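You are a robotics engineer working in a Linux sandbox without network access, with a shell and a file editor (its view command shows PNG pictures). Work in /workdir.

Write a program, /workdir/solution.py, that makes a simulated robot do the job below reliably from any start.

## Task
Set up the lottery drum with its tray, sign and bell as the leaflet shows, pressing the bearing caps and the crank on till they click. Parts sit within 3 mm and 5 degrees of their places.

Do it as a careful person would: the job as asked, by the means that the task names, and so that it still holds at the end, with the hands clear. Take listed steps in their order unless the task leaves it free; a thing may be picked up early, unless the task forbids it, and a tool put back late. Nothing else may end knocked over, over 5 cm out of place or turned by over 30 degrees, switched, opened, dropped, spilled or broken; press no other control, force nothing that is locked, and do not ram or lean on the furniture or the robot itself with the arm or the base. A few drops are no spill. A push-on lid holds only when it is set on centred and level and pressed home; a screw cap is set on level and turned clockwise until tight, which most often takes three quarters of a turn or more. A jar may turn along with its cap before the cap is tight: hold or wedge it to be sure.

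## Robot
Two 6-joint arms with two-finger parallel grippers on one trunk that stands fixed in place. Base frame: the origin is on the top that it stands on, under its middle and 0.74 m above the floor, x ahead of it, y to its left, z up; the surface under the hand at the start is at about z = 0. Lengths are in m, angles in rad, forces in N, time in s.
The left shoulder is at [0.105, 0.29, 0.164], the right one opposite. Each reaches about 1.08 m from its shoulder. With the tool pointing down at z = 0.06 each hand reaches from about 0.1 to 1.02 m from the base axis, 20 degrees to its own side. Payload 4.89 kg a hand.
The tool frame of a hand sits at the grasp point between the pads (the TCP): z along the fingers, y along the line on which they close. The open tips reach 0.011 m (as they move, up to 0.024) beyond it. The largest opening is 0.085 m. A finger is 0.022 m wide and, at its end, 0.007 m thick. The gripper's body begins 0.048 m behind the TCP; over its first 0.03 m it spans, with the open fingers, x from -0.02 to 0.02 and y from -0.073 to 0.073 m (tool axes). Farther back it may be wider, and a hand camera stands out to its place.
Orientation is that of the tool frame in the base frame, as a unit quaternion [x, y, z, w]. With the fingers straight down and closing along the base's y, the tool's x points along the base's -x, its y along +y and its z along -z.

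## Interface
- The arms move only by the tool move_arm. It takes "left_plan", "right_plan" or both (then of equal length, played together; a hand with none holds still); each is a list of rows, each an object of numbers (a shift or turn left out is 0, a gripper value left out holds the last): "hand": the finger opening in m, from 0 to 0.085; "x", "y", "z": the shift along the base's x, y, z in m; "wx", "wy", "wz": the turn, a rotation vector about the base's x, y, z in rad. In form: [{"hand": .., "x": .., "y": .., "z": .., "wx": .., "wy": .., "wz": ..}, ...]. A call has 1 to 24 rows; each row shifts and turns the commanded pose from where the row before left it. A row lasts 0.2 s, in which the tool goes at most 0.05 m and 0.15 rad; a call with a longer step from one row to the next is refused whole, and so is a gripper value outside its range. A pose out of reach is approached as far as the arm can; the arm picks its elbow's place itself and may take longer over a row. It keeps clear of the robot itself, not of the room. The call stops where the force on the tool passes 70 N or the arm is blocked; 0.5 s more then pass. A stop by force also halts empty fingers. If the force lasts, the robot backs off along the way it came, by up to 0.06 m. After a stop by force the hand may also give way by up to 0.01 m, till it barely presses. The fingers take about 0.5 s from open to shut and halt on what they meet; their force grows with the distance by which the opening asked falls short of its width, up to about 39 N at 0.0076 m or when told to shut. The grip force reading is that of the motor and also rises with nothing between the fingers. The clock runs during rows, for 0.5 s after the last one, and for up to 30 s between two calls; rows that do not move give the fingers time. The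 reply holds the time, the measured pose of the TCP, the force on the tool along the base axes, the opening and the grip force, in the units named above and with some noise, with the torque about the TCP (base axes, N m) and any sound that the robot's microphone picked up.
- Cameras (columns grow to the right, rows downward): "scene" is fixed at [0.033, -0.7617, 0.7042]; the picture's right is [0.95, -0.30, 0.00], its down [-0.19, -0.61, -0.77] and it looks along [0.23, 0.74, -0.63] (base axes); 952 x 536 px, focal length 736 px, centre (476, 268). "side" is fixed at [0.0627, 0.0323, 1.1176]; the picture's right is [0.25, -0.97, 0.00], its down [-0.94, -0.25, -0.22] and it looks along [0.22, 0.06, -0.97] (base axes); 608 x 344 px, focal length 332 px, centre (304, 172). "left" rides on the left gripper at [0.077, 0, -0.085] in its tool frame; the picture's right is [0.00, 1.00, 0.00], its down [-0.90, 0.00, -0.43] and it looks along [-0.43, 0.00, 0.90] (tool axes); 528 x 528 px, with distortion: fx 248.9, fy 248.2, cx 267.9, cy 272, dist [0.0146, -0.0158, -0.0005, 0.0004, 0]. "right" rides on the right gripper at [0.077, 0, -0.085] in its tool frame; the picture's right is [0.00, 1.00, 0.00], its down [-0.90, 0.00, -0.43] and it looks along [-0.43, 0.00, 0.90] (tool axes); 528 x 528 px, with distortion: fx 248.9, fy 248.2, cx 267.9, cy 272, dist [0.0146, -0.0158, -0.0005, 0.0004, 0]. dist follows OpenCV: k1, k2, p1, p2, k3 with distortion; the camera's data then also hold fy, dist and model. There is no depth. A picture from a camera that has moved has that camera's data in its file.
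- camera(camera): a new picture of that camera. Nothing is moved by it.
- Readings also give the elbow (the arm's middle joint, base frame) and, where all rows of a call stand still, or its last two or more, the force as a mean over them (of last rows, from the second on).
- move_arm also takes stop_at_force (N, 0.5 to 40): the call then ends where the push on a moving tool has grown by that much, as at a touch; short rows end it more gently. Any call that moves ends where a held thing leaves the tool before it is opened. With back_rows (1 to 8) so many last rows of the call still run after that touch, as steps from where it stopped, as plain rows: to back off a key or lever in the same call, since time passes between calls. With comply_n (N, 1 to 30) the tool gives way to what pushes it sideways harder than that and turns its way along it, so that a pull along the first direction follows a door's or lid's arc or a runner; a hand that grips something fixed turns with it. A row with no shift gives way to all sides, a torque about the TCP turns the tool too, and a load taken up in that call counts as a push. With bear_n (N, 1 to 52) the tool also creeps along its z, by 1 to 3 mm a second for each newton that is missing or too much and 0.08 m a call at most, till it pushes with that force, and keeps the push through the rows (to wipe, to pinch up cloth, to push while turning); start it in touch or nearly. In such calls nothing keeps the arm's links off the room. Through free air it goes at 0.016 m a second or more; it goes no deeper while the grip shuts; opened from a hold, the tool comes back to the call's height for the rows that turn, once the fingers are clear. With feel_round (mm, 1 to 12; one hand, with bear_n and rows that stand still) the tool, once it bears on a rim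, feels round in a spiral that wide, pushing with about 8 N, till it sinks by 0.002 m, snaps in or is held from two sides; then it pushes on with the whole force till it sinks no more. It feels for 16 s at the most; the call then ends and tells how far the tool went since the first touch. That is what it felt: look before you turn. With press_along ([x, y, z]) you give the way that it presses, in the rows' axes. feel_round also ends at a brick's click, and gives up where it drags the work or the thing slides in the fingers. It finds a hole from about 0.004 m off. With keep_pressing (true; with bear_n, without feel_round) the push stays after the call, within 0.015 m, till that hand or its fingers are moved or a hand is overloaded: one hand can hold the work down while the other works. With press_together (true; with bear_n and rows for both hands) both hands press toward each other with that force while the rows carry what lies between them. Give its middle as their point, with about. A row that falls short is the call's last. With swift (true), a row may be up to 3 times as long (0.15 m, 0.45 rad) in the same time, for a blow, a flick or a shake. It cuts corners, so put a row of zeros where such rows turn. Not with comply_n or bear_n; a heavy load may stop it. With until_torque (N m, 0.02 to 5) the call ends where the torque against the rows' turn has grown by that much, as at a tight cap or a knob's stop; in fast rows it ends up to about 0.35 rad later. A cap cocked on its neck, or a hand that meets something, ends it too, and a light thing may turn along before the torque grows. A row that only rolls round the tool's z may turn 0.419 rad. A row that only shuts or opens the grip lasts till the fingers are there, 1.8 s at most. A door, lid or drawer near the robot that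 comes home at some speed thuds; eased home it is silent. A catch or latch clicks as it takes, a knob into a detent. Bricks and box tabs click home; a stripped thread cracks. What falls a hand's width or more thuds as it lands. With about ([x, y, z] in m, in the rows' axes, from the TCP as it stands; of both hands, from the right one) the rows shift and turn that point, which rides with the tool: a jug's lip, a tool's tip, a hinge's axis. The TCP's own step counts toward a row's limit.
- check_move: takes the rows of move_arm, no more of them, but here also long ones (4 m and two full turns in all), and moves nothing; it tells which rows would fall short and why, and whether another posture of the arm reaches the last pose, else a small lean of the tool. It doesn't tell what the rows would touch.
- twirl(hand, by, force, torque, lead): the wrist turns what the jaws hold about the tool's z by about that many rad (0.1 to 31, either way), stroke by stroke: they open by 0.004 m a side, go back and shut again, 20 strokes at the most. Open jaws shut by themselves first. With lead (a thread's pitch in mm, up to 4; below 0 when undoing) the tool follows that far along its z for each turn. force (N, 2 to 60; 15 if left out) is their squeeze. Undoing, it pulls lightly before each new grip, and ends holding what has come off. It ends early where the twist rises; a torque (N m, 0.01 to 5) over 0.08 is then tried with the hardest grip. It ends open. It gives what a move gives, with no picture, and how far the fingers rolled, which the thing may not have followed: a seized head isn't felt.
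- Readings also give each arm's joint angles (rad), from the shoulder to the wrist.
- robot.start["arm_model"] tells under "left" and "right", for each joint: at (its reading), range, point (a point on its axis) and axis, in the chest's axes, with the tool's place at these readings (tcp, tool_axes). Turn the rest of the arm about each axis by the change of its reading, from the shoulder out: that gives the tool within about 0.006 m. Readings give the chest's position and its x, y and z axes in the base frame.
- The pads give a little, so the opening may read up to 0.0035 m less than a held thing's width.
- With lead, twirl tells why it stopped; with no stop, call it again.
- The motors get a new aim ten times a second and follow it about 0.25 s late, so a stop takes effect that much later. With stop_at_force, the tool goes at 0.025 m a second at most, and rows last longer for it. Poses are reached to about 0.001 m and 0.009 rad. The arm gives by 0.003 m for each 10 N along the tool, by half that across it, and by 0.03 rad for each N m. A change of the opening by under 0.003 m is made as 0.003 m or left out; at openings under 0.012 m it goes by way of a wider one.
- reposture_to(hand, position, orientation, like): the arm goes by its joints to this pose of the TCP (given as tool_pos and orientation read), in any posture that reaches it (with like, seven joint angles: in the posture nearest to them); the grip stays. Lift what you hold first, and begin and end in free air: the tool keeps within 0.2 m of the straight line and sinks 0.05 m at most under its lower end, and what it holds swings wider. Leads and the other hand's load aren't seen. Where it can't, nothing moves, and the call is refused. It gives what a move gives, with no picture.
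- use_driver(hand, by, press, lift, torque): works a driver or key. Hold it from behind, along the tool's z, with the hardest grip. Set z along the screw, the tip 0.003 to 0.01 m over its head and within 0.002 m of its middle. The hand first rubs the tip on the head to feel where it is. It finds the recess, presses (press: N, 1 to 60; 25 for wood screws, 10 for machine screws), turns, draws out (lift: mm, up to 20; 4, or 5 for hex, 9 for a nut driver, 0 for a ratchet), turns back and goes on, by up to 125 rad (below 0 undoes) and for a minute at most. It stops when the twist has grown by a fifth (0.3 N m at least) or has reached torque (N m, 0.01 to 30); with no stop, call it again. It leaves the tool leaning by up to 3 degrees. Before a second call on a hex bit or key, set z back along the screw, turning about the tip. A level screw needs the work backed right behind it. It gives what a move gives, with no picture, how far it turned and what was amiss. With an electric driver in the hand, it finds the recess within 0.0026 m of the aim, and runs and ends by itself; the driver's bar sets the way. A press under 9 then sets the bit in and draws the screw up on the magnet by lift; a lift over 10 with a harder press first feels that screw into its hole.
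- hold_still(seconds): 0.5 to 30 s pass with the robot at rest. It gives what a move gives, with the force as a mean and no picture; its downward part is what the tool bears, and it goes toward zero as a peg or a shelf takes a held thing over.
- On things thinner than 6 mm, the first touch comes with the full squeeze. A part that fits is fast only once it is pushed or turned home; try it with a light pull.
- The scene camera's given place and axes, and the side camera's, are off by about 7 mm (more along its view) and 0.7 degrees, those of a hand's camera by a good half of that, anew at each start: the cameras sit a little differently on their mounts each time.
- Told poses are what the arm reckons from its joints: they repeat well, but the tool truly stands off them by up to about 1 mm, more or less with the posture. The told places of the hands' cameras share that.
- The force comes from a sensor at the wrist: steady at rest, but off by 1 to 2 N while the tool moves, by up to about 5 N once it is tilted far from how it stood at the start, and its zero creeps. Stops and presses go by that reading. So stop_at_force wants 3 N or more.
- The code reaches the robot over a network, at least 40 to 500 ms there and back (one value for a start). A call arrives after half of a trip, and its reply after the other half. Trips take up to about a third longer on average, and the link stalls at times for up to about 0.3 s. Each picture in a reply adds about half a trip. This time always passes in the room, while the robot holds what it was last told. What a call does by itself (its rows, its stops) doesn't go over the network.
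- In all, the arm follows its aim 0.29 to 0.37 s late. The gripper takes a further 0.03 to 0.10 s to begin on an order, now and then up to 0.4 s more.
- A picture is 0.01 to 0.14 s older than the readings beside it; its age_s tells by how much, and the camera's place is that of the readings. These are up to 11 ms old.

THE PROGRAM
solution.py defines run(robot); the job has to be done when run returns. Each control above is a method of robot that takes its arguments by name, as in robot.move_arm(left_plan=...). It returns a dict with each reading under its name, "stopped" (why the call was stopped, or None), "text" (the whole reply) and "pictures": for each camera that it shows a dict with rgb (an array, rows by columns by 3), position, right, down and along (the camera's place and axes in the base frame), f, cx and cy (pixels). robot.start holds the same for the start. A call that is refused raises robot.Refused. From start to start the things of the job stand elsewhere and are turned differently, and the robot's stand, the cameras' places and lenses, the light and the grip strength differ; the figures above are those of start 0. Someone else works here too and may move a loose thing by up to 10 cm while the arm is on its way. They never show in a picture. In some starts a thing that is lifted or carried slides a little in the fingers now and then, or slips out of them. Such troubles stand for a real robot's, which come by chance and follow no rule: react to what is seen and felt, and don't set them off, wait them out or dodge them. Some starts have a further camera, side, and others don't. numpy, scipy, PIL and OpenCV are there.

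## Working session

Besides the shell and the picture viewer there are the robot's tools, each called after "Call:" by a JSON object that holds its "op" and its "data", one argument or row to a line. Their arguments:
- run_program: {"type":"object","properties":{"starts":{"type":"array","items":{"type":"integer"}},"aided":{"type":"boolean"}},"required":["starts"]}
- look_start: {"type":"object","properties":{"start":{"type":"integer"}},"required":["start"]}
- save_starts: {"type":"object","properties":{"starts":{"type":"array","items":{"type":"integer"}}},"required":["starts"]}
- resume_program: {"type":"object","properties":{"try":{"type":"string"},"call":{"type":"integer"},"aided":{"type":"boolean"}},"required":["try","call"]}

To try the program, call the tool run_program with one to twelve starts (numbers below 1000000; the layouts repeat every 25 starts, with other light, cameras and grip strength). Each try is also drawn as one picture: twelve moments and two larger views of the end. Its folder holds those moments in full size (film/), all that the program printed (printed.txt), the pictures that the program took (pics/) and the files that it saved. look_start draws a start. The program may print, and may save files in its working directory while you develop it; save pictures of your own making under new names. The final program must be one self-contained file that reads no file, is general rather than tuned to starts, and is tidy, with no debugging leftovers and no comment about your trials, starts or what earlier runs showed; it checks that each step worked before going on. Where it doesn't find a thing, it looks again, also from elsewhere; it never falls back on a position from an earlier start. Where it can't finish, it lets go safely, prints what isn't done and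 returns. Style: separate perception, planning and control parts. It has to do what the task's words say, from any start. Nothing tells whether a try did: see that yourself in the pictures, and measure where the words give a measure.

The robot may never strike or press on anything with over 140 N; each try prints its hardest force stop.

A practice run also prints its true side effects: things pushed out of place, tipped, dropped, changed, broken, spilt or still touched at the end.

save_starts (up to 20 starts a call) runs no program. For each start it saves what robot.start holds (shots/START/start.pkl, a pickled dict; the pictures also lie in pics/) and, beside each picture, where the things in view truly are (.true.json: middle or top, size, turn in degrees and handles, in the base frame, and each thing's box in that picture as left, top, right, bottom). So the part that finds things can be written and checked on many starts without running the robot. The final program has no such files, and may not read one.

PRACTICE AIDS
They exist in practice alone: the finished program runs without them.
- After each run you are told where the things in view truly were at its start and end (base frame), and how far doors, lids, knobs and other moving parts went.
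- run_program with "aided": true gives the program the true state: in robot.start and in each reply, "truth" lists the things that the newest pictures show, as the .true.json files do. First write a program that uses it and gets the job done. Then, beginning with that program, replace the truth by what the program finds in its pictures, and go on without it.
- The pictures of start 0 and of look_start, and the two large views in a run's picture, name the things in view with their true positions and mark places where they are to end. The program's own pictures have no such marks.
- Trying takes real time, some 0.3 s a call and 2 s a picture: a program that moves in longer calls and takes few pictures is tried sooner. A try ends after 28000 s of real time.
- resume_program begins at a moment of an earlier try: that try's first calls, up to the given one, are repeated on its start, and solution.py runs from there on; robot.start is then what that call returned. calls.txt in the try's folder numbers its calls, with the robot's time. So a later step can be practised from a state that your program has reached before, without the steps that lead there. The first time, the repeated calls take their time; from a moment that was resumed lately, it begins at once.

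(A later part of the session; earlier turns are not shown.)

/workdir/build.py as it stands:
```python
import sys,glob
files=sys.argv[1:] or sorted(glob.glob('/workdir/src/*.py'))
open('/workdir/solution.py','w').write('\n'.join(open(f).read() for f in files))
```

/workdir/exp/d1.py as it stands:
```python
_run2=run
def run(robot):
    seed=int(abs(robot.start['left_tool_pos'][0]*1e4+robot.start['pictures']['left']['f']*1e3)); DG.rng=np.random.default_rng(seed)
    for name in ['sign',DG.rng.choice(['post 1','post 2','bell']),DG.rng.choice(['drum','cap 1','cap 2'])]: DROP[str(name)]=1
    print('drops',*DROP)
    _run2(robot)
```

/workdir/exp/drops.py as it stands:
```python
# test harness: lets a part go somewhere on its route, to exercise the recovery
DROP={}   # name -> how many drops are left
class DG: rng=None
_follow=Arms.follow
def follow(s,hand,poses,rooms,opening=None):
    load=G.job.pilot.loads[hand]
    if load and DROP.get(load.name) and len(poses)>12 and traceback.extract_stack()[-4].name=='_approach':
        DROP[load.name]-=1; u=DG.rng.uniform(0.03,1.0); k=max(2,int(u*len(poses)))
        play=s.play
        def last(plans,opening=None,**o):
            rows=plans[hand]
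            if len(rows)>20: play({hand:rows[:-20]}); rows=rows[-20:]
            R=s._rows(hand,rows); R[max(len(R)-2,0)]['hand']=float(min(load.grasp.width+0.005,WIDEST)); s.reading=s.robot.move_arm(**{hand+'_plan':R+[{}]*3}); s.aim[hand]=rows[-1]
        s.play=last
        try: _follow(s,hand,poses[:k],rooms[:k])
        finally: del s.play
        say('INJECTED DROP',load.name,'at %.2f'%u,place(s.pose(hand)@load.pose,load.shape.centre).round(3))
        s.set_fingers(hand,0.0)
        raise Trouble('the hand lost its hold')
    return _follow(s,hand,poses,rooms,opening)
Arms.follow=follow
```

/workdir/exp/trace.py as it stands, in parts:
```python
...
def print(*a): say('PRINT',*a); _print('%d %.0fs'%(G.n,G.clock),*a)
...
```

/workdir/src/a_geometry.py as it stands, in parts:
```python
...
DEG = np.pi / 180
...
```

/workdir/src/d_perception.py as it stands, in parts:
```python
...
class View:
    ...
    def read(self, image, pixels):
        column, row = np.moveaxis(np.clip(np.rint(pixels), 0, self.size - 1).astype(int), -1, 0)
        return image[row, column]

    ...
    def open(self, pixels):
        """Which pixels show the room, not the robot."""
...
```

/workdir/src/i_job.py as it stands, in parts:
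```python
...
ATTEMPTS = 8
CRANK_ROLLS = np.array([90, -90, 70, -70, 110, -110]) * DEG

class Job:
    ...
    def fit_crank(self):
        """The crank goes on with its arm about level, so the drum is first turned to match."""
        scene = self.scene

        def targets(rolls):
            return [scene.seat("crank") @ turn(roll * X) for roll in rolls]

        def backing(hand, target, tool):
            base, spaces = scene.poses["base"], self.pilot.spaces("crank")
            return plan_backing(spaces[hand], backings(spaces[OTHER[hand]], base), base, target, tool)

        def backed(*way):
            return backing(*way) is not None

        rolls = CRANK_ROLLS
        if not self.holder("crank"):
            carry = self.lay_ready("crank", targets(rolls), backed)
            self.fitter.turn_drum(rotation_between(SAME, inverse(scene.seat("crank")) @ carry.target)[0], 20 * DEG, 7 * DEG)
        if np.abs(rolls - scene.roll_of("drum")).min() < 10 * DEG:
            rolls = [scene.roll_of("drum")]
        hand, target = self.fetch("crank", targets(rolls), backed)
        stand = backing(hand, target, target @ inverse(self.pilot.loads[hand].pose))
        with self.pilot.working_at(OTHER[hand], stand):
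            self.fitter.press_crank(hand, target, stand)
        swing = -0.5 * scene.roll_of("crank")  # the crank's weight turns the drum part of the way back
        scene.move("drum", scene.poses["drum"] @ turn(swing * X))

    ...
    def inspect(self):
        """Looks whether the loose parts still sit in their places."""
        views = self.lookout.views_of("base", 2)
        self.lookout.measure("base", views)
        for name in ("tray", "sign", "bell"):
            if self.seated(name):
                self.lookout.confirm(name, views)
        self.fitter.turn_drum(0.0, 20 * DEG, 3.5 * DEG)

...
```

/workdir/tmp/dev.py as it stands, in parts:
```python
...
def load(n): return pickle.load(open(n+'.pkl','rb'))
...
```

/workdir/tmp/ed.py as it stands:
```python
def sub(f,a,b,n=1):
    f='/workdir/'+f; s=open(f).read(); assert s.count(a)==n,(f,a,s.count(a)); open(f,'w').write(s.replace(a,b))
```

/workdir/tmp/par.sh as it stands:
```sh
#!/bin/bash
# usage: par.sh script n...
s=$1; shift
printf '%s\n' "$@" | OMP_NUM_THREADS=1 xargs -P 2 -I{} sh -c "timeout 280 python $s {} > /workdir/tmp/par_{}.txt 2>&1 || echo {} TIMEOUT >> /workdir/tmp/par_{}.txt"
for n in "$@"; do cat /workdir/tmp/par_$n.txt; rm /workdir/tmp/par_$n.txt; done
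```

```bash
cd /workdir && sed -n 1,330p src/d_perception.py
```

```text
# =============================================================================
# Perception
# =============================================================================

# Ranges of redness, yellowness and log brightness, all relative to the table's top.
COLOURS = {
    "black": ((-0.18, 0.08), (-0.24, 0.09), (-9.0, -0.58)),
    "brown": ((0.09, 0.30), (0.02, 0.24), (-2.1, -0.4)),
    "wood": ((0.035, 0.15), (0.085, 0.33), (-1.35, 0.25)),
    "gold": ((0.03, 0.18), (0.20, 0.50), (-1.6, 0.25)),
    "red": ((0.21, 1.00), (-0.10, 0.14), (-2.0, 0.0)),
    "rack": ((0.005, 0.135), (0.01, 0.19), (-2.3, -0.7)),
    "card": ((0.02, 0.145), (0.02, 0.30), (-1.2, 0.15)),
    "handle": ((0.05, 0.30), (-0.02, 0.22), (-2.9, -0.8)),
}
SOFTNESS = (0.012, 0.012, 0.12)


def _tones(light):
    """Redness, yellowness and log brightness of each pixel, taking the bright grey in the picture as white."""
    samples = light[::4, ::4].reshape(-1, 3) + 1e-4
    logs = np.log(samples)
    casts, cast = logs[:, ::2] - logs[:, 1:2], np.zeros(2)
    bright = logs[:, 1] > np.percentile(logs[:, 1], 55)
    for radius in (0.6, 0.4, 0.2, 0.15):
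        offset = np.linalg.norm(casts - cast, axis=1)
        grey = bright & (offset <= max(radius, np.percentile(offset[bright], 3)))
        cast = np.median(casts[grey], axis=0)
    levels = (cv2.GaussianBlur(light, (0, 0), 0.6) / np.median(samples[grey], axis=0)) ** (1 / 2.2) + 0.04
    total = levels.sum(axis=2)
    return np.dstack([(levels[..., 0] - levels[..., 1]) / total, (levels[..., 1] - levels[..., 2]) / total, np.log(total / 3)])


class View:
    """One picture of a hand's camera, with what the robot itself hides in it."""

    def __init__(self, picture, tool, mount, bodies, balls):
        axes = Rotation.from_matrix(np.c_[picture["right"], picture["down"], picture["along"]]).as_matrix()
        self.told, self.tool, self.mount = frame(axes, picture["position"]), tool, mount
        self.focal = np.array([picture["f"], picture.get("fy", picture["f"])])
        self.middle = np.array([picture["cx"], picture["cy"]])
        self.lens = np.array(picture.get("dist", np.zeros(5)), float)
        self.light = (picture["rgb"].astype(np.float32) / 255) ** 2.2
        self.tones = _tones(self.light)
        self.size = np.array(self.light.shape[1::-1])
        self.bodies, self.balls = bodies, balls
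        self._maps, self._blocked = {}, None

    @property
    def pose(self):
        return self.told @ self.mount

    @property
    def eye(self):
        return self.pose[:3, 3]

    def project(self, points):
        """Pixels of points; those that the lens does not take in land far outside."""
        local = place(inverse(self.pose), points)
        flat = np.clip(local[..., :2] / np.maximum(local[..., 2:], 1e-4), -1.6, 1.6)
        x, y = flat[..., 0], flat[..., 1]
        k1, k2, p1, p2, _ = self.lens
        square = np.minimum(x * x + y * y, 2.4)
        bent = flat * (1 + square * (k1 + square * k2))[..., None]
        bent += np.stack([2 * p1 * x * y + p2 * (square + 2 * x * x), p1 * (square + 2 * y * y) + 2 * p2 * x * y], axis=-1)
        return bent * self.focal + self.middle

    def colour(self, name):
        """How well each pixel matches a colour, from 0 to 1."""
        if name not in self._maps:
            low, high = np.array(COLOURS[name], np.float32).T
            inside = np.minimum(self.tones - low, high - self.tones) / np.array(SOFTNESS, np.float32)
            self._maps[name] = np.clip(0.5 + 0.35 * inside.min(axis=2), 0, 1)
        return self._maps[name]

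    def read(self, image, pixels):
        column, row = np.moveaxis(np.clip(np.rint(pixels), 0, self.size - 1).astype(int), -1, 0)
        return image[row, column]

    def framed(self, pixels):
        return np.all((pixels > 4) & (pixels < self.size - 5), axis=-1)

    def behind_robot(self, points):
        """Which points have a part of the robot between them and the camera."""
        eye, sights = self.eye, points - self.eye
        hidden = np.zeros(len(points), bool)
        for shape, pose in self.bodies:
            into = inverse(pose)
            hidden |= shape.hides(place(into, points), place(into, eye))
        centres, radii = self.balls
        shares = np.clip(sights @ (centres - eye).T / (sights ** 2).sum(axis=1)[:, None], 0, 1)
        return hidden | (np.linalg.norm(eye + shares[..., None] * sights[:, None] - centres, axis=2) < radii).any(axis=1)

    def open(self, pixels):
        """Which pixels show the room, not the robot."""
        if self._blocked is None:
            grid = np.stack(np.meshgrid(*(np.arange(2, size, 6.0) for size in self.size)), axis=-1)
            rays = np.dstack([(grid - self.middle) / self.focal, np.ones(grid.shape[:2])]) @ self.pose[:3, :3].T
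            lengths = np.minimum(1.0, (self.eye[2] - 0.01) / np.maximum(-rays[..., 2:], 1e-6))
            hidden = self.behind_robot((self.eye + rays * lengths).reshape(-1, 3)).reshape(grid.shape[:2])
            blocked = cv2.resize(hidden.astype(np.uint8), tuple(self.size), interpolation=cv2.INTER_NEAREST)
            near = cv2.dilate(blocked, np.ones((29, 29), np.uint8)) & (self.colour("black") > 0.5)
            _, labels = cv2.connectedComponents(near | blocked)
            self._blocked = cv2.dilate(np.isin(labels, labels[blocked > 0]).astype(np.uint8), np.ones((7, 7), np.uint8)) > 0
        return self.framed(pixels) & ~self.read(self._blocked, pixels)


def _behind(view, points, others):
    """Which points have one of some things, given as shapes and poses, between them and the camera."""
    hidden = np.zeros(len(points), bool)
    for shape, pose in others:
        into = inverse(pose)
        hidden |= shape.hides(place(into, points), place(into, view.eye))
    return hidden


def _edges_in(view, shape, pose):
    """The shape's edge points that face the camera: their indices, pixels, outward directions, and which are outline."""
    sights = unit(place(inverse(pose), view.eye) - shape.edge_points)
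    front = [(normals * sights).sum(axis=1) > 0.0 for normals in shape.edge_faces]
    rim = front[0] != front[1]
    picked = np.flatnonzero(rim | (front[0] & ~shape.edge_rounded))
    local = shape.edge_points[picked]
    outward = shape.edge_faces[0][picked] + shape.edge_faces[1][picked]
    pixels, along, out = view.project(place(pose, local + MM * np.array([0 * local, shape.edge_ways[picked], outward])))
    across = unit(along - pixels)[:, ::-1] * (1, -1)
    across *= np.where((across * (out - pixels)).sum(axis=1) < 0, -1, 1)[:, None]
    return picked, pixels, across, rim[picked]


class Edges:
    """The edge points of a shape that a view shows, each with the steps in brightness found across it."""

    def __init__(self, view, shape, pose, others, reach, held=False):
        picked, pixels, across, rim = _edges_in(view, shape, pose)
        points = place(pose, shape.edge_points[picked])
        seen = view.framed(pixels) & ~shape.hides(shape.edge_points[picked], place(inverse(pose), view.eye))
        picked, pixels, across, rim, points = (a[seen] for a in (picked, pixels, across, rim, points))
        side = (across @ view.pose[:3, :2].T) * np.linalg.norm(points - view.eye, axis=1)[:, None] * 2.5 / view.focal[0]
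        beside = np.vstack([points - side, points + side])
        hidden = _behind(view, beside, others) | (view.behind_robot(beside) if held else ~view.open(view.project(beside)))
        seen = ~hidden.reshape(2, -1).any(axis=0)
        picked, pixels, across, rim = (a[seen] for a in (picked, pixels, across, rim))

        offsets = pixels[None] - pixels[:, None]
        apart = np.abs(np.einsum("ijk,ik->ij", offsets, across))
        aside = np.abs(np.einsum("ijk,ik->ij", offsets, across[:, ::-1] * (1, -1)))
        crowded = (apart > 0.7) & (apart < 3.0) & (aside < 4) & (np.abs(across @ across.T) > 0.93)
        kept = rim | ~(crowded & rim).any(axis=1)
        self.view, self.local, self.groups = view, shape.edge_points[picked[kept]], shape.edge_colours[picked[kept]]
        self.pixels, self.across, self.rim = pixels[kept], across[kept], rim[kept]
        self.weights = np.where(self.rim, 1.0, 0.6) * np.where((crowded & kept).any(axis=1)[kept], 0.3, 1.0)
        self.steps, self.strengths = self._scan(reach) if kept.any() else np.zeros((2, 0, 3))

    def _scan(self, reach):
        """The three strongest steps across each edge point: how far out they lie and how strong they are."""
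        places = np.arange(-reach - 1.5, reach + 1.6, 0.5)
        lines = self.pixels[:, None] + places[:, None] * self.across[:, None]
        profile = 0
        for aside in (-1.5, -0.5, 0.5, 1.5):
            spots = (lines + aside * (self.across[:, ::-1] * (1, -1))[:, None]).astype(np.float32)
            profile = profile + cv2.remap(self.view.light, spots[..., 0], spots[..., 1], cv2.INTER_CUBIC) / 4
        slope = np.linalg.norm(profile[:, 4:] - profile[:, :-4], axis=2)
        level = np.linalg.norm(profile[:, 4:] + profile[:, :-4], axis=2)[:, 1:-1] + 0.03
        before, here, after = slope[:, :-2], slope[:, 1:-1], slope[:, 2:]
        strength = np.where((here > before) & (here >= after), here / level, 0.0)
        spot = places[3:-3] + 0.25 * (before - after) / np.minimum(before - 2 * here + after, -1e-9)
        best = np.argsort(-strength, axis=1)[:, :3]
        return np.take_along_axis(spot, best, axis=1), np.take_along_axis(strength, best, axis=1)

    def match(self, pose, spread):
        """For the shape at a pose: how far each point is from its likeliest step, and how well that fits."""
        moved = ((self.view.project(place(pose, self.local)) - self.pixels) * self.across).sum(axis=1)
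        misses = self.steps - moved[:, None]
        fits = np.clip((self.strengths - 0.03) / 0.17, 0, 1) / (1 + (misses / spread) ** 2) ** 2
        best, rows = fits.argmax(axis=1), np.arange(len(fits))
        return misses[rows, best], fits[rows, best]

    def slopes(self, pose, axes):
        """How each point moves across its edge with a shift and turn in some axes."""
        points = place(pose, self.local)
        here = self.view.project(points)
        gradient = np.stack([((self.view.project(points + 1e-5 * way) - here) * self.across).sum(axis=1) / 1e-5
                             for way in axes[:3, :3].T], axis=1)
        return np.c_[gradient, np.cross(place(inverse(axes), points), gradient)]


# How far a pose may be off in a fit: its shift, then its turn.
FIXED = 1e-6
LYING = np.array([15 * MM, 15 * MM, FIXED, FIXED, FIXED, 12 * DEG])
SEATED = np.array([1.5 * MM] * 3 + [1.5 * DEG] * 3)
LEANING = np.array([6 * MM] * 3 + [8 * DEG] * 3)
IN_PADS = np.array([2 * MM, FIXED, 5 * MM, FIXED, 3 * DEG, FIXED])
MOUNT_SPREAD = np.array([4 * MM] * 3 + [0.5 * DEG] * 3)


def fit(shape, pose, views, others=(), spread=LYING, axes=None, reaches=(7, 4, 2.5), held=False, calibrate=False):
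    """Moves a shape's pose, within the spread of a shift and turn in some axes, until its edges lie on the pictures'.

    With calibrate, the mount of the views' camera is corrected as well.
    """
    axes = shift(*place(pose, shape.centre)) if axes is None else axes
    count = 12 if calibrate else 6
    prior = np.diag(1 / np.r_[spread, MOUNT_SPREAD][:count] ** 2)
    state, start = np.zeros(count), pose
    for reach in reaches:
        sets = [edges for view in views for edges in [Edges(view, shape, pose, others, reach, held)] if len(edges.local) > 3]
        for width in np.array([0.6, 0.45, 0.35, 0.3]) * reach:
            matrix, vector = prior.copy(), -prior @ state
            for edges in sets:
                misses, fits = edges.match(pose, width)
                slopes = edges.slopes(pose, axes)
                if calibrate:
                    slopes = np.c_[slopes, -edges.slopes(pose, edges.view.pose)]
                weights = fits * edges.weights * min(1.0, 60 / len(fits)) / (0.5 * width) ** 2
                matrix += slopes.T @ (slopes * weights[:, None])
                vector += slopes.T @ (misses * weights)
            step = np.linalg.solve(matrix, vector)
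            state += step
            pose = axes @ twist(state[:6]) @ inverse(axes) @ start
            if calibrate:
                views[0].mount[:] = views[0].mount @ twist(step[6:])
    return pose


def _mean_of_groups(values, groups):
    """A mean in which each group of points counts about the same, and how much there was to go by."""
    parts = [(values[groups == name].mean(), min((groups == name).sum() / 12, 1.0)) for name in set(groups)]
    weight = sum(share for _, share in parts)
    return sum(value * share for value, share in parts) / max(weight, 1e-9), weight


def likeness(shape, pose, views, others=(), held=False):
    """How well pictures show a shape at a pose, from 0 to 1, and the largest share of it that one of them takes in."""
    scores, weights, largest = [], [], 0.0
    for view in views:
        eye = place(inverse(pose), view.eye)
        facing = (shape.skin_normals * unit(eye - shape.skin)).sum(axis=1) > 0.25
        facing &= np.isin(shape.skin_colours, list(COLOURS))
        facing[facing] = ~shape.hides(shape.skin[facing] + 0.1 * MM * shape.skin_normals[facing], eye)
        points, names = place(pose, shape.skin[facing]), shape.skin_colours[facing]
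        pixels = view.project(points)
        seen = (view.framed(pixels) & ~view.behind_robot(points)) if held else view.open(pixels)
        seen[seen] = ~_behind(view, points[seen], others)
        edges = Edges(view, shape, pose, others, 2.5, held) if seen.sum() > 4 else None
        if edges is None or len(edges.local) < 5:
            continue
        matches = np.zeros(len(points))
        for name in set(names):
            matches[names == name] = view.read(view.colour(name), pixels[names == name])
        colour, _ = _mean_of_groups(matches[seen], names[seen])
        counted = edges.rim | (edges.groups == "")
        support, _ = _mean_of_groups(edges.match(pose, 2.0)[1][counted], edges.groups[counted])
        scores.append(np.sqrt((0.1 + 0.9 * colour) * support ** 1.5))
        weights.append(seen.mean() ** 2 / np.linalg.norm(eye - shape.centre))
        largest = max(largest, seen.mean())
    return (np.average(scores, weights=weights) if scores else 0.0), largest


def judged(shape, pose, views, others, spread):
    """Fits a pose that is nearly right.  Gives its likeness and the fitted pose."""
    pose = fit(shape, pose, views, others, spread, reaches=(4, 2.5) if spread is SEATED else (5, 4, 2.5))
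    return likeness(shape, pose, views, others)[0], pose


# A patch of the table: the pose of its middle, and how far it reaches along that pose's x and y.
Area = namedtuple("Area", "middle reach")


def grid_of(area, step):
    xs, ys = (np.arange(-reach, reach + step / 2, step) for reach in area.reach)
    return place(area.middle, xs[:, None, None] * X + ys[:, None] * Y)


def _colourful(shape, height, views, grid, step, others, count):
    """The points of a grid at which the pictures show most of a shape's colours."""
    points, total, weight = grid.reshape(-1, 3) + height * Z, 0.0, 0.15
    for view in views:
        pixels = view.project(points)
        found = np.max([view.read(view.colour(name), pixels) for name in set(shape.skin_colours) & set(COLOURS)], axis=0)
        seen = view.open(pixels)
        seen[seen & (found > 0.1)] = ~_behind(view, points[seen & (found > 0.1)], others)
        total, weight = total + found * seen, weight + seen
    evidence, size = (total / weight).reshape(grid.shape[:2]), 0.45 * shape.radius / step
    evidence = cv2.GaussianBlur(evidence, (0, 0), size) - 0.7 * cv2.GaussianBlur(evidence, (0, 0), 3 * size)
    peaks = (evidence == cv2.dilate(evidence, np.ones((5, 5)))) & (evidence > 0.03)
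    return grid[peaks][np.argsort(-evidence[peaks])[:count]]


def _contrasts(shape, pose, views, shifts):
    """For a pose under each of some shifts: how much more the shape's colours lie within its outline than around it."""
    total, weight = np.zeros(len(shifts)), 0.25
    for view in views:
        facing = (shape.skin_normals * unit(place(inverse(pose), view.eye) - shape.skin)).sum(axis=1) > 0.3
        facing = np.flatnonzero(facing & np.isin(shape.skin_colours, list(COLOURS)))
        facing = facing[::max(1, len(facing) // 120)]
        picked, _, across, rim = _edges_in(view, shape, pose)
        rim = np.flatnonzero(rim & np.isin(shape.edge_colours[picked], list(COLOURS)))
        rim = rim[::max(1, len(rim) // 60)]
        margin = np.clip(0.12 * shape.radius * view.focal[0] / np.linalg.norm(place(pose, shape.centre) - view.eye), 2.5, 9)
        means = []
        for points, out, names in ((shape.skin[facing], 0.0, shape.skin_colours[facing]),
                                   (shape.edge_points[picked[rim]], margin * across[rim], shape.edge_colours[picked[rim]])):
            spots, found, counted = view.project(place(pose, points) + shifts[:, None]) + out, 0.0, 1e-6
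            seen = view.open(spots)
            for name in set(names):
                own = names == name
                share = 1 / np.sqrt(own.sum())
                found = found + share * (view.read(view.colour(name), spots[:, own]) * seen[:, own]).sum(axis=1)
                counted = counted + share * seen[:, own].sum(axis=1)
            means.append((found / counted, seen.mean(axis=1) if len(names) else 0.0))
        total += (means[0][0] - 0.8 * means[1][0]) * means[0][1] ** 2
        weight += means[0][1] ** 2
    return total / weight


def _best_views(views, shape, point, count):
    """The views that take in most of a shape at a point, from nearest."""
    around = point + 0.6 * shape.radius * np.vstack([np.zeros(3), X, -X, Y, -Y])
    worth = [view.open(view.project(around)).mean() ** 3 / np.linalg.norm(view.eye - point) for view in views]
    return [views[k] for k in np.argsort(worth)[::-1][:count] if worth[k] > 0.1]


def _scored(shape, pose, views, others):
    """Fits a rough pose in the views that show it best.  Gives its likeness and the fitted pose."""
    near = _best_views(views, shape, place(pose, shape.centre), 4)
    pixels = shape.radius * near[0].focal[0] / np.linalg.norm(near[0].eye - pose[:3, 3]) if near else 0
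    pose = fit(shape, pose, near, others, reaches=(np.clip(0.2 * pixels, 5, 10), 4, 2.5))
    return likeness(shape, pose, near, others)[0], pose
```

```bash
cd /workdir && sed -n 330,600p src/d_perception.py
```

```text
    return likeness(shape, pose, near, others)[0], pose


def polish(shape, pose, views, others):
    """Fits a pose and poses around it, the half-turned one too, for as long as that improves the likeness."""
    best, step = _scored(shape, pose, views, others), max(4 * MM, shape.radius / 11)
    for _ in range(4):
        score, pose = best
        changes = [shift(*step * way) for way in (X, -X, Y, -Y)] + [turn(np.pi * Z, pose[:3, 3])]
        changes += [turn(angle * DEG * Z, place(pose, shape.centre)) for angle in (-9, 9)]
        best = max([best] + [_scored(shape, change @ pose, views, others) for change in changes], key=first)
        if best[0] < score + 0.02:
            break
    return best


def _refined(shape, guesses, views, others, count):
    """Fits the most promising of some guessed poses.  Gives them best first, each with its likeness."""
    guesses, tried, found = sorted(guesses, key=first, reverse=True), [], []

    def beside(one, other):
        return np.linalg.norm(place(one, shape.centre) - place(other, shape.centre)) < shape.radius

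    for contrast, pose in guesses:
        if contrast < max(0.12, 0.4 * guesses[0][0]) or len(tried) >= count:
            break
        close = [old for old in tried if beside(old, pose)]
        if len(close) < max(4, count // 3) and not any(gap(old, pose)[1] < 25 * DEG for old in close):
            tried.append(pose)
            found.append(_scored(shape, pose, views, others))
    found.sort(key=first, reverse=True)
    for index, (score, pose) in enumerate(found):
        if index == 0 or (score > 0.6 * found[0][0] and sum(beside(pose, other) for _, other in found[:index]) < 2):
            found[index] = max(found[index], polish(shape, pose, views, others), key=first)
    return sorted(found, key=first, reverse=True)


def headings(rests, twins, step=15 * DEG):
    """The poses that look different among some rests, each turned about the vertical step by step."""
    poses, covered = [], np.zeros((0, 9))
    for rest, angle in itertools.product(rests, np.arange(0, 2 * np.pi - step / 2, step)):
        pose = turn(angle * Z) @ rest
        if not np.any(covered @ pose[:3, :3].ravel() > 1 + 2 * np.cos(0.8 * step)):
            poses.append(pose)
            covered = np.vstack([covered] + [(pose @ twin)[:3, :3].ravel() for twin in twins])
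    return poses


def search(shape, rests, views, area, others=(), floor=lambda points: 0 * points[..., 0], seeds=8):
    """Likely poses of a shape that lies in an area in one of some rests, best first, each with its likeness."""
    step, middle = max(6 * MM, shape.radius / 6), place(rests[0], shape.centre)
    grid = grid_of(area, step)
    grid[..., 2] = floor(grid)
    shifts = max(3 * MM, shape.radius / 9) * np.array([(i, j, 0) for i in range(-4, 5) for j in range(-4, 5)])
    guesses = []
    for seed in _colourful(shape, middle[2], views, grid, step, others, seeds):
        near = _best_views(views, shape, seed + middle, 3)
        for rest in rests if near else []:
            contrasts = _contrasts(shape, shift(*seed) @ rest, near, shifts)
            guesses.append((contrasts.max(), shift(*seed + shifts[contrasts.argmax()]) @ rest))
    return _refined(shape, guesses, views, others, seeds + 2 + min(len(rests) // 8, 8))


def _evidence(view, colours, others):
    """For each of some colours, how much each pixel speaks for or against it; those of known look-alikes say nothing."""
    mask = view.open(np.dstack(np.meshgrid(*map(np.arange, view.size)))).astype(np.uint8)
    for corners in [place(pose, solid.corners) for shape, pose in others for solid in shape.solids
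                    if solid.colour in colours | {"wood", "card"}]:
        cv2.fillConvexPoly(mask, cv2.convexHull(np.rint(view.project(corners)).astype(np.int32)), 0)
    return {name: (view.colour(name) - 0.35) * cv2.erode(mask, np.ones((3, 3))) for name in colours}


def search_tumbled(shape, views, point, others):
    """Likely poses of a shape that lies any way round near a point, each with its likeness.

    A shrinking flock of poses is jostled to where it covers most of the shape's colours, and then fitted to the edges.
    """
    random, picked = np.random.default_rng(0), np.flatnonzero(np.isin(shape.skin_colours, list(COLOURS)))
    picked, middle = picked[::max(1, len(picked) // 200)], shape.skin.mean(axis=0)
    names = shape.skin_colours[picked]
    maps = [_evidence(view, set(names), others) for view in views]

    def cover(rotations, centres):
        points = (shape.skin[picked] - middle) @ rotations.transpose(0, 2, 1) + centres[:, None]
        normals, total = shape.skin_normals[picked] @ rotations.transpose(0, 2, 1), 0.0
        for view, evidence in zip(views, maps):
            pixels, facing = view.project(points), np.maximum((normals * unit(view.eye - points)).sum(axis=2), 0)
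            for name, image in evidence.items():
                total = total + (view.read(image, pixels[:, names == name]) * facing[:, names == name]).sum(axis=1)
        return total / len(picked) + 10 * np.minimum(points[..., 2].min(axis=1), 0)

    cloud = point + random.uniform(-1, 1, (40000, 3)) * (shape.radius + 0.025)
    cloud = cloud[cloud[:, 2] > 0]
    filled = sum(view.read(np.max(list(evidence.values()), axis=0), view.project(cloud)) for view, evidence in zip(views, maps))
    centres = cloud[np.argsort(-filled)[:400]]
    rotations, centres = Rotation.random(400, random_state=0).as_matrix(), 0.3 * centres + 0.7 * np.median(centres, axis=0)
    scores = cover(rotations, centres)
    for count, step in zip(np.geomspace(400, 16, 40).astype(int), np.geomspace(0.25, 0.02, 40)):
        kept = []
        for k in np.argsort(-scores):
            if len(kept) < count and not np.any((rotations[kept] * rotations[k]).sum(axis=(1, 2)) > 1 + 2 * np.cos(15 * DEG)):
                kept.append(k)
        parents, jolts = np.resize(kept, 800), random.normal(size=(2, 800, 3)) * step * random.uniform(size=(2, 800, 1))
        jolts[:, :len(kept)] = 0
        rotations, centres = Rotation.from_rotvec(jolts[0]).as_matrix() @ rotations[parents], centres[parents] + jolts[1] * shape.radius
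        scores = cover(rotations, centres)
        best = [max(np.flatnonzero(parents == k), key=scores.__getitem__) for k in kept]
        rotations, centres, scores = rotations[best], centres[best], scores[best]

    found = [judged(shape, frame(*guess) @ shift(*-middle), views, others, LEANING) for guess in zip(rotations, centres)]
    flips = [turn(half * np.pi * Y, middle) @ turn(k * 45 * DEG * X, middle) for half in (0, 1) for k in range(8)]
    found += [judged(shape, max(found, key=first)[1] @ flip, views, others, LEANING) for flip in flips]
    return [(score, pose) for score, pose in found if place(pose, shape.corners)[:, 2].min() > -5 * MM]


def unevenness(patch, pose, views):
    """How much the brightness varies over a flat patch of a shape, in each of the views that shows it squarely."""
    found = []
    for view in views:
        if np.max(patch.normals @ unit(place(inverse(pose), view.eye) - patch.points.mean(axis=0))) > 0.55:
            pixels = view.project(place(pose, patch.points))
            levels = view.read(cv2.GaussianBlur(view.tones[..., 2], (0, 0), 0.8), pixels)
            slope = np.c_[pixels, np.ones(len(pixels))]
            found.append(np.std(levels - slope @ np.linalg.lstsq(slope, levels, rcond=None)[0]))
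    return found


def search_leaflet(views):
    """The likeliest pose of the leaflet, which stands beyond the kit and faces the robot, with its likeness."""
    middle = shift(0.6, 0.05)
    shifts, guesses = grid_of(Area(np.eye(4), (0.14, 0.36)), 8 * MM).reshape(-1, 3), []
    for angle in np.arange(-20, 21, 4) * DEG:
        contrasts = _contrasts(LEAFLET, middle @ turn(angle * Z), views, shifts)
        guesses.append((contrasts.max(), shift(*shifts[contrasts.argmax()]) @ middle @ turn(angle * Z)))
    return (_refined(LEAFLET, guesses, views, (), 1) or [(0.0, None)])[0]


def walls_around(leaflet, views):
    """The planes of the wall behind the leaflet and of the one at the table's left edge, where a dark gap shows it."""
    along, out = np.arange(-0.55, 0.05, 0.015), np.arange(0.45, 0.9, 0.003)
    best, left = 0.1, leaflet @ shift(y=0.52)
    for angle in np.arange(-2, 2.1, 0.5) * DEG:
        axes = leaflet @ turn(angle * Z)
        points = place(axes, along[:, None, None] * X + out[:, None] * Y)
        total, count = 0.0, 0.0
        for view in views:
            pixels = view.project(points)
            level, seen = view.read(view.tones[..., 2], pixels), view.open(pixels)
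            seen = seen[:, :-4] & seen[:, 4:]
            total = total + (np.clip(level[:, :-4] - level[:, 4:], -0.1, 0.4) * seen).sum(axis=0)
            count = count + seen.sum(axis=0)
        steps = total / np.maximum(count, len(along) / 2)
        if steps.max() > best:
            best, left = steps.max(), axes @ shift(y=out[steps.argmax() + 2])
    return [-inverse(leaflet @ shift(x=0.09))[0], -inverse(left)[1]]


def search_roll(shape, pose, views, others, span):
    """Turns a shape about its own x axis, by at most a span, to where the pictures show it best."""
    spread = np.array([0.7 * MM, 0.5 * MM, 0.3 * MM, 8 * DEG, 0.2 * DEG, 0.3 * DEG])
    found = []
    for angle in np.linspace(-span, span, 1 + 2 * int(span / (9 * DEG))):
        rolled = fit(shape, pose @ turn(angle * X), views, others, spread, axes=pose)
        found.append((likeness(shape, rolled, views, others)[0], rolled))
    return max(found, key=first)


def hatch_contrasts(pose, views):
    """For each face of the drum's rim: how much yellower than its borders its middle is seen to be."""
    contrasts = np.zeros(len(DRUM_FACES))
    for (index, face), view in itertools.product(enumerate(pose @ DRUM_FACES), views):
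        patches = [view.project(place(face, points)) for points in (HATCH, BESIDE_HATCH, BESIDE_HATCH * (-1, 1, 1))]
        if unit(place(inverse(face), view.eye) - HATCH.mean(axis=0))[2] > 0.3 and view.open(np.vstack(patches)).all():
            middle, *borders = (np.median(view.read(view.tones[..., 1], pixels)) for pixels in patches)
            contrasts[index] = max(contrasts[index], middle - max(borders))
    return contrasts


def between_pads(shape, pose, view):
    """How well a view shows a shape at about a pose between the fingers of its own hand."""
    return likeness(shape, fit(shape, pose, [view], spread=IN_PADS, axes=view.tool, held=True), [view], held=True)[0]


def slid_in_hand(shape, gripped, views):
    """A held shape's pose in the tool's frame, given where it was gripped and that it may since have slid down."""
    down, slides = unit(-views[-1].tool[2, :3] * (1, 0, 1)), np.arange(-3, 22, 0.5) * MM
    scores = np.zeros(len(slides))
    for view, (index, slide) in itertools.product(views, enumerate(slides)):
        pose = view.tool @ shift(*slide * down) @ gripped
        edges = Edges(view, shape, pose, (), 4.0, held=True)
        if len(edges.local) > 2:
            pixels_per_mm = edges.slopes(pose, view.tool)[:, :3] @ down * MM
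            weights = np.minimum(pixels_per_mm ** 2, 1.0) * np.where(edges.rim, 1.0, 0.2)
            scores[index] += edges.match(pose, 2.5)[1] @ weights / (weights.sum() + 2)
    slide = slides[scores.argmax()]
    return shift(*slide * down) @ gripped if slide > 2.4 * MM else gripped


class Scene:
    """Where the things stand.  A part that sits on another moves with it."""

    def __init__(self):
        self.poses, self.holders, self.walls = {}, {}, []
        self.doubtful = set()

    def add(self, name, pose, holder=None):
        self.poses[name], self.holders[name] = pose, holder

    def remove(self, name):
        del self.poses[name], self.holders[name]

    def group(self, name):
        return [name] + [part for other, holder in self.holders.items() if holder == name for part in self.group(other)]

    def move(self, name, pose):
        change = pose @ inverse(self.poses[name])
        for other in self.group(name):
            self.poses[other] = change @ self.poses[other]

    def whole(self, name):
        """The shape of a thing together with all that sits on it."""
        group, into = self.group(name), inverse(self.poses[name])
        return joined(*[(kind_of(part).shape, into @ self.poses[part]) for part in group]) if group[1:] else kind_of(name).shape

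    def floor(self, points):
        """The height of what lies under some points: the table, the base or the rack."""
        height = 0 * points[..., 0]
        for name in {"base", "rack"} & set(self.poses):
            size = KINDS[name].shape.solids[0].corners.max(axis=0)
            height[np.all(np.abs(place(inverse(self.poses[name]), points)[..., :2]) < size[:2], axis=-1)] = size[2]
        return height

    def bodies(self, *left_out):
        return [(kind_of(name).shape, pose) for name, pose in self.poses.items() if name not in left_out]

    def seat(self, name):
        return self.poses["base"] @ STEPS[name].seat

    def sits(self, name, pose):
        """Whether a part at a pose is down in its seat."""
        relative, axis = inverse(self.seat(name)) @ pose, 0 if name in ("drum", "crank") else 2
        return np.linalg.norm(relative[:3, 3]) < 3.5 * MM and relative[axis, axis] > np.cos(3.5 * DEG)

    def niches(self, name):
        """The free places in the rack and on the base into which a part may have fallen."""
        alike = [other for other in STEPS if kind_of(other) is kind_of(name)]
        poses = [self.seat(other) for other in alike] + [self.poses["rack"] @ RACK_PLACES[other] for other in alike if other in RACK_PLACES]
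        return [pose for pose in poses if all(gap(pose, self.poses[other])[0] > 0.01 for other in set(alike) & set(self.poses) - {name})]

    def centre(self, name):
        """Puts a part that has been seen in its seat exactly there; drum and crank keep their turn about the axle."""
        self.move(name, self.seat(name) @ turn((name in ("drum", "crank")) * self.roll_of(name) * X))

    def roll_of(self, name):
        """How far the drum or the crank is turned about the axle from where the leaflet shows it."""
        relative = inverse(self.seat(name)) @ self.poses[name]
        return np.arctan2(relative[2, 1], relative[1, 1])
```

```bash
cd /workdir && cat > tmp/t80.py <<'E'
import pickle,glob,numpy as np
def ang(t):
    h=(t['foot_top_z'][1]-t['foot_top_z'][0])/2*1000/69.3
    return np.degrees(np.arcsin(np.clip(h*h-1,0,1)))/2
for d in sorted(glob.glob('runs/0[12][0-9]_start*')):
    if int(d[5:8])<18: continue
    try: L=pickle.load(open(d+'/views.pkl','rb'))
    except Exception: continue
    out=[];last=None;lastst=None
    for k in sorted(L):
        l=L[k]
        if l['holders'].get('drum')!='base': continue
        st='K' if l['holders'].get('crank')=='drum' else 'h' if any(x and x[0]=='crank' for x in l['loads'].values()) else 'c' if l['holders'].get('cap 2')=='base' else 'd'
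        for t in l['truth']:
            if t['name']=='lottery drum':
                a=round(ang(t))
                if a!=last or st!=lastst: out.append((st+':' if st!=lastst else '')+str(a))
                last=a;lastst=st
    if out: print(d[5:],' '.join(out))
E
python tmp/t80.py
```

```text
018_start0 d:1 9 8
018_start1 d:0
018_start3 d:0 4 5 6 9 10 9 c:9 44 9 0 h:0 9 c:18
018_start4 d:1 9 c:9 44 2 1 h:1 K:31 1 6
020_start50 d:1 9 c:9 1 h:1 K:6 44 9
020_start51 d:5 9 c:9 44 0 h:0 K:11 1 9 1
020_start52 d:1 9 c:9 0 h:0 K:11 1 9
020_start57 d:1 9 c:9 1 h:1 K:31 9 4 2 1 9
020_start59 d:9 c:9 44 1 h:1 c:1 h:1 K:14 1 9 0
022_start100 d:1 7 c:9 37 4 h:4 K:29 9 8 6 1
022_start101 d:0 9 c:9 0 h:0 K:12 9 1
022_start102 d:1 9 c:9 0 h:0 K:5 8 9
022_start103 d:9 c:9 4 h:4 K:8 44 1 3 4 9 8 1
022_start104 d:1 9 c:9 31 20 9 1 h:1 K:10 9 0 1
022_start105 d:0 9 c:9 7 h:7 K:12 4 1 3 9 1
022_start106 d:0 9 c:9 1 h:1 K:44 9 1 4 5 9 1
022_start107 d:1 9 c:9 2 h:2 K:29 3 1 8
022_start108 d:9 c:9 0 h:0 K:44 4 1 2
022_start109 d:1 9 c:9 44 1 h:1 K:33 3 1 2
022_start110 d:8 9 c:9 0
022_start111 d:1 9 c:9 1 h:1 K:23 9
```

```bash
cd /workdir && python - <<'E'
exec(open('tmp/ed.py').read())
sub('src/i_job.py',"CRANK_ROLLS = np.array([90, -90, 70, -70, 110, -110]) * DEG","CRANK_ROLLS = np.array([81, -81, 99, -99, 63, -63, 117, -117]) * DEG  # turns at which the drum lies still on its posts")
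sub('src/i_job.py',"20 * DEG, 7 * DEG)","20 * DEG, 3.5 * DEG)")
E
time tmp/par.sh tmp/t52.py 0 1 2 3 4 5 6 7 8 9 10 11 100 101 102 103 104 105 106 107 108 109 110 111 112 113 2>&1 | grep -v "^==" | sed -e 's/post 1.*cap 2:[^ ]*//' | cut -c1-160
```

```text
0 OK sim 552 cpu 16  roll -81 crank:r/22/0-9°/0.7 roll -0 sign:l/6/0-0°/0.1 bell:r/16/0-0°/0.1 roll -0
1 OK sim 534 cpu 20  roll -81 crank:l/22/0-9°/1.0 roll 0 sign:r/6/0-0°/0.5 bell:r/16/0-0°/0.0 roll 0
2 OK sim 587 cpu 24  roll -81 crank:r/22/0-9°/0.8 roll -0 sign:l/6/0-0°/0.1 bell:r/16/0-0°/0.3 roll -0
3 OK sim 593 cpu 33  roll -99 crank:l/22/0-9°/1.0 roll 0 sign:r/6/0-0°/0.4 bell:l/16/15-15°/1.2 np roll 0
4 OK sim 616 cpu 48  roll -117 crank:l/22/0-27°/1.1 roll -0 sign:r/6/0-0°/0.5 bell:l/16/0-0°/0.6 roll -0
5 OK sim 570 cpu 17  roll -81 crank:r/22/0-9°/0.8 roll -0 sign:l/6/0-0°/0.1 bell:l/16/0-0°/0.2 roll -0
6 OK sim 552 cpu 23  roll -99 crank:l/22/0-9°/0.9 roll -0 sign:l/6/0-0°/0.2 bell:l/16/0-0°/0.8 roll -0
7 OK sim 550 cpu 19  roll -81 crank:r/22/0-9°/0.7 roll -0 sign:l/6/0-0°/0.2 bell:r/16/15-15°/0.8 roll -0
8 OK sim 559 cpu 20  roll -81 crank:r/22/0-9°/0.8 roll -0 sign:l/6/0-0°/0.2 bell:r/16/0-0°/0.2 roll -0
9 OK sim 584 cpu 43  roll -81 np np np np crank:l/22/0-9°/1.1 roll 0 sign:l/6/0-0°/0.3 bell:l/16/15-15°/2.0 roll 0
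10 OK sim 581 cpu 33  roll -81 np crank:l/22/0-9°/0.9 roll 0 sign:r/6/0-0°/0.5 bell:l/16/0-0°/0.4 roll 0
11 OK sim 547 cpu 17  roll -81 crank:l/22/0-9°/0.9 roll -0 sign:l/6/0-0°/0.2 bell:l/16/0-0°/0.6 roll -0
100 OK sim 558 cpu 20  roll -81 crank:r/22/0-9°/0.8 roll 0 sign:r/6/0-0°/0.7 bell:r/16/0-0°/0.5 roll 0
101 OK sim 524 cpu 21  roll -99 crank:l/22/0-9°/1.1 roll -0 sign:l/6/15-15°/0.7 bell:l/16/0-0°/0.2 roll -0
102 OK sim 547 cpu 21  roll -81 crank:r/22/0-9°/0.7 roll -0 sign:l/6/0-0°/0.1 bell:l/16/0-0°/0.9 roll -0
103 OK sim 551 cpu 25  roll -81 crank:r/22/15-17°/1.5 roll -0 sign:l/6/0-0°/0.3 bell:r/16/15-15°/0.9 roll -0
104 OK sim 596 cpu 28  roll -81 crank:l/22/0-9°/1.4 roll -0 sign:l/6/0-0°/0.4 bell:r/16/0-0°/0.4 roll -0
105 OK sim 540 cpu 22  roll -81 crank:l/22/0-9°/1.4 roll 0 sign:l/6/0-0°/0.1 bell:l/16/0-0°/0.5 roll 0
106 OK sim 567 cpu 31  roll -81 crank:l/22/0-9°/1.5 roll -0 sign:r/6/0-0°/0.5 bell:l/16/15-15°/1.0 roll -0
107 OK sim 610 cpu 91  crank:l/22/0-0°/0.8 roll -81 crank:r/22/0-9°/0.8 roll -0 sign:r/6/0-0°/0.5 bell:r/16/0-0°/0.4 roll -0
108 OK sim 611 cpu 35  roll -63 crank:l/22/0-27°/1.2 roll 0 sign:l/6/0-0°/0.1 bell:l/16/0-0°/0.5 roll 0
109 OK sim 605 cpu 94  crank:l/22/0-0°/0.7 roll -81 crank:r/22/0-9°/0.6 roll -0 sign:l/6/0-0°/0.2 bell:l/16/0-0°/1.1 roll -0
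110 OK sim 557 cpu 32  roll -81 crank:r/22/0-9°/0.8 roll -0 sign:r/6/0-0°/0.5 bell:l/16/0-0°/0.4 roll -0
111 OK sim 608 cpu 40  roll -81 crank:r/22/0-9°/0.8 roll -0 sign:l/6/0-0°/0.2 bell:l/16/15-15°/1.1 roll -0
112 OK sim 608 cpu 26  roll -81 crank:r/22/0-9°/0.8 roll -0 sign:r/6/0-0°/0.5 bell:r/16/0-0°/0.2 roll -0
113 OK sim 562 cpu 59  crank:l/22/30-30°/2.3 roll -99 crank:l/22/0-9°/0.8 roll -0 sign:l/6/15-15°/0.7 bell:l/16/0-0°/0.3 roll -0
real	7m41.964s
user	14m12.181s
sys	0m2.511s
```

```bash
cd /workdir && python build.py src/*.py exp/trace.py exp/drops.py exp/d1.py && python -c "
import solution"
```

```text
(no output)
```

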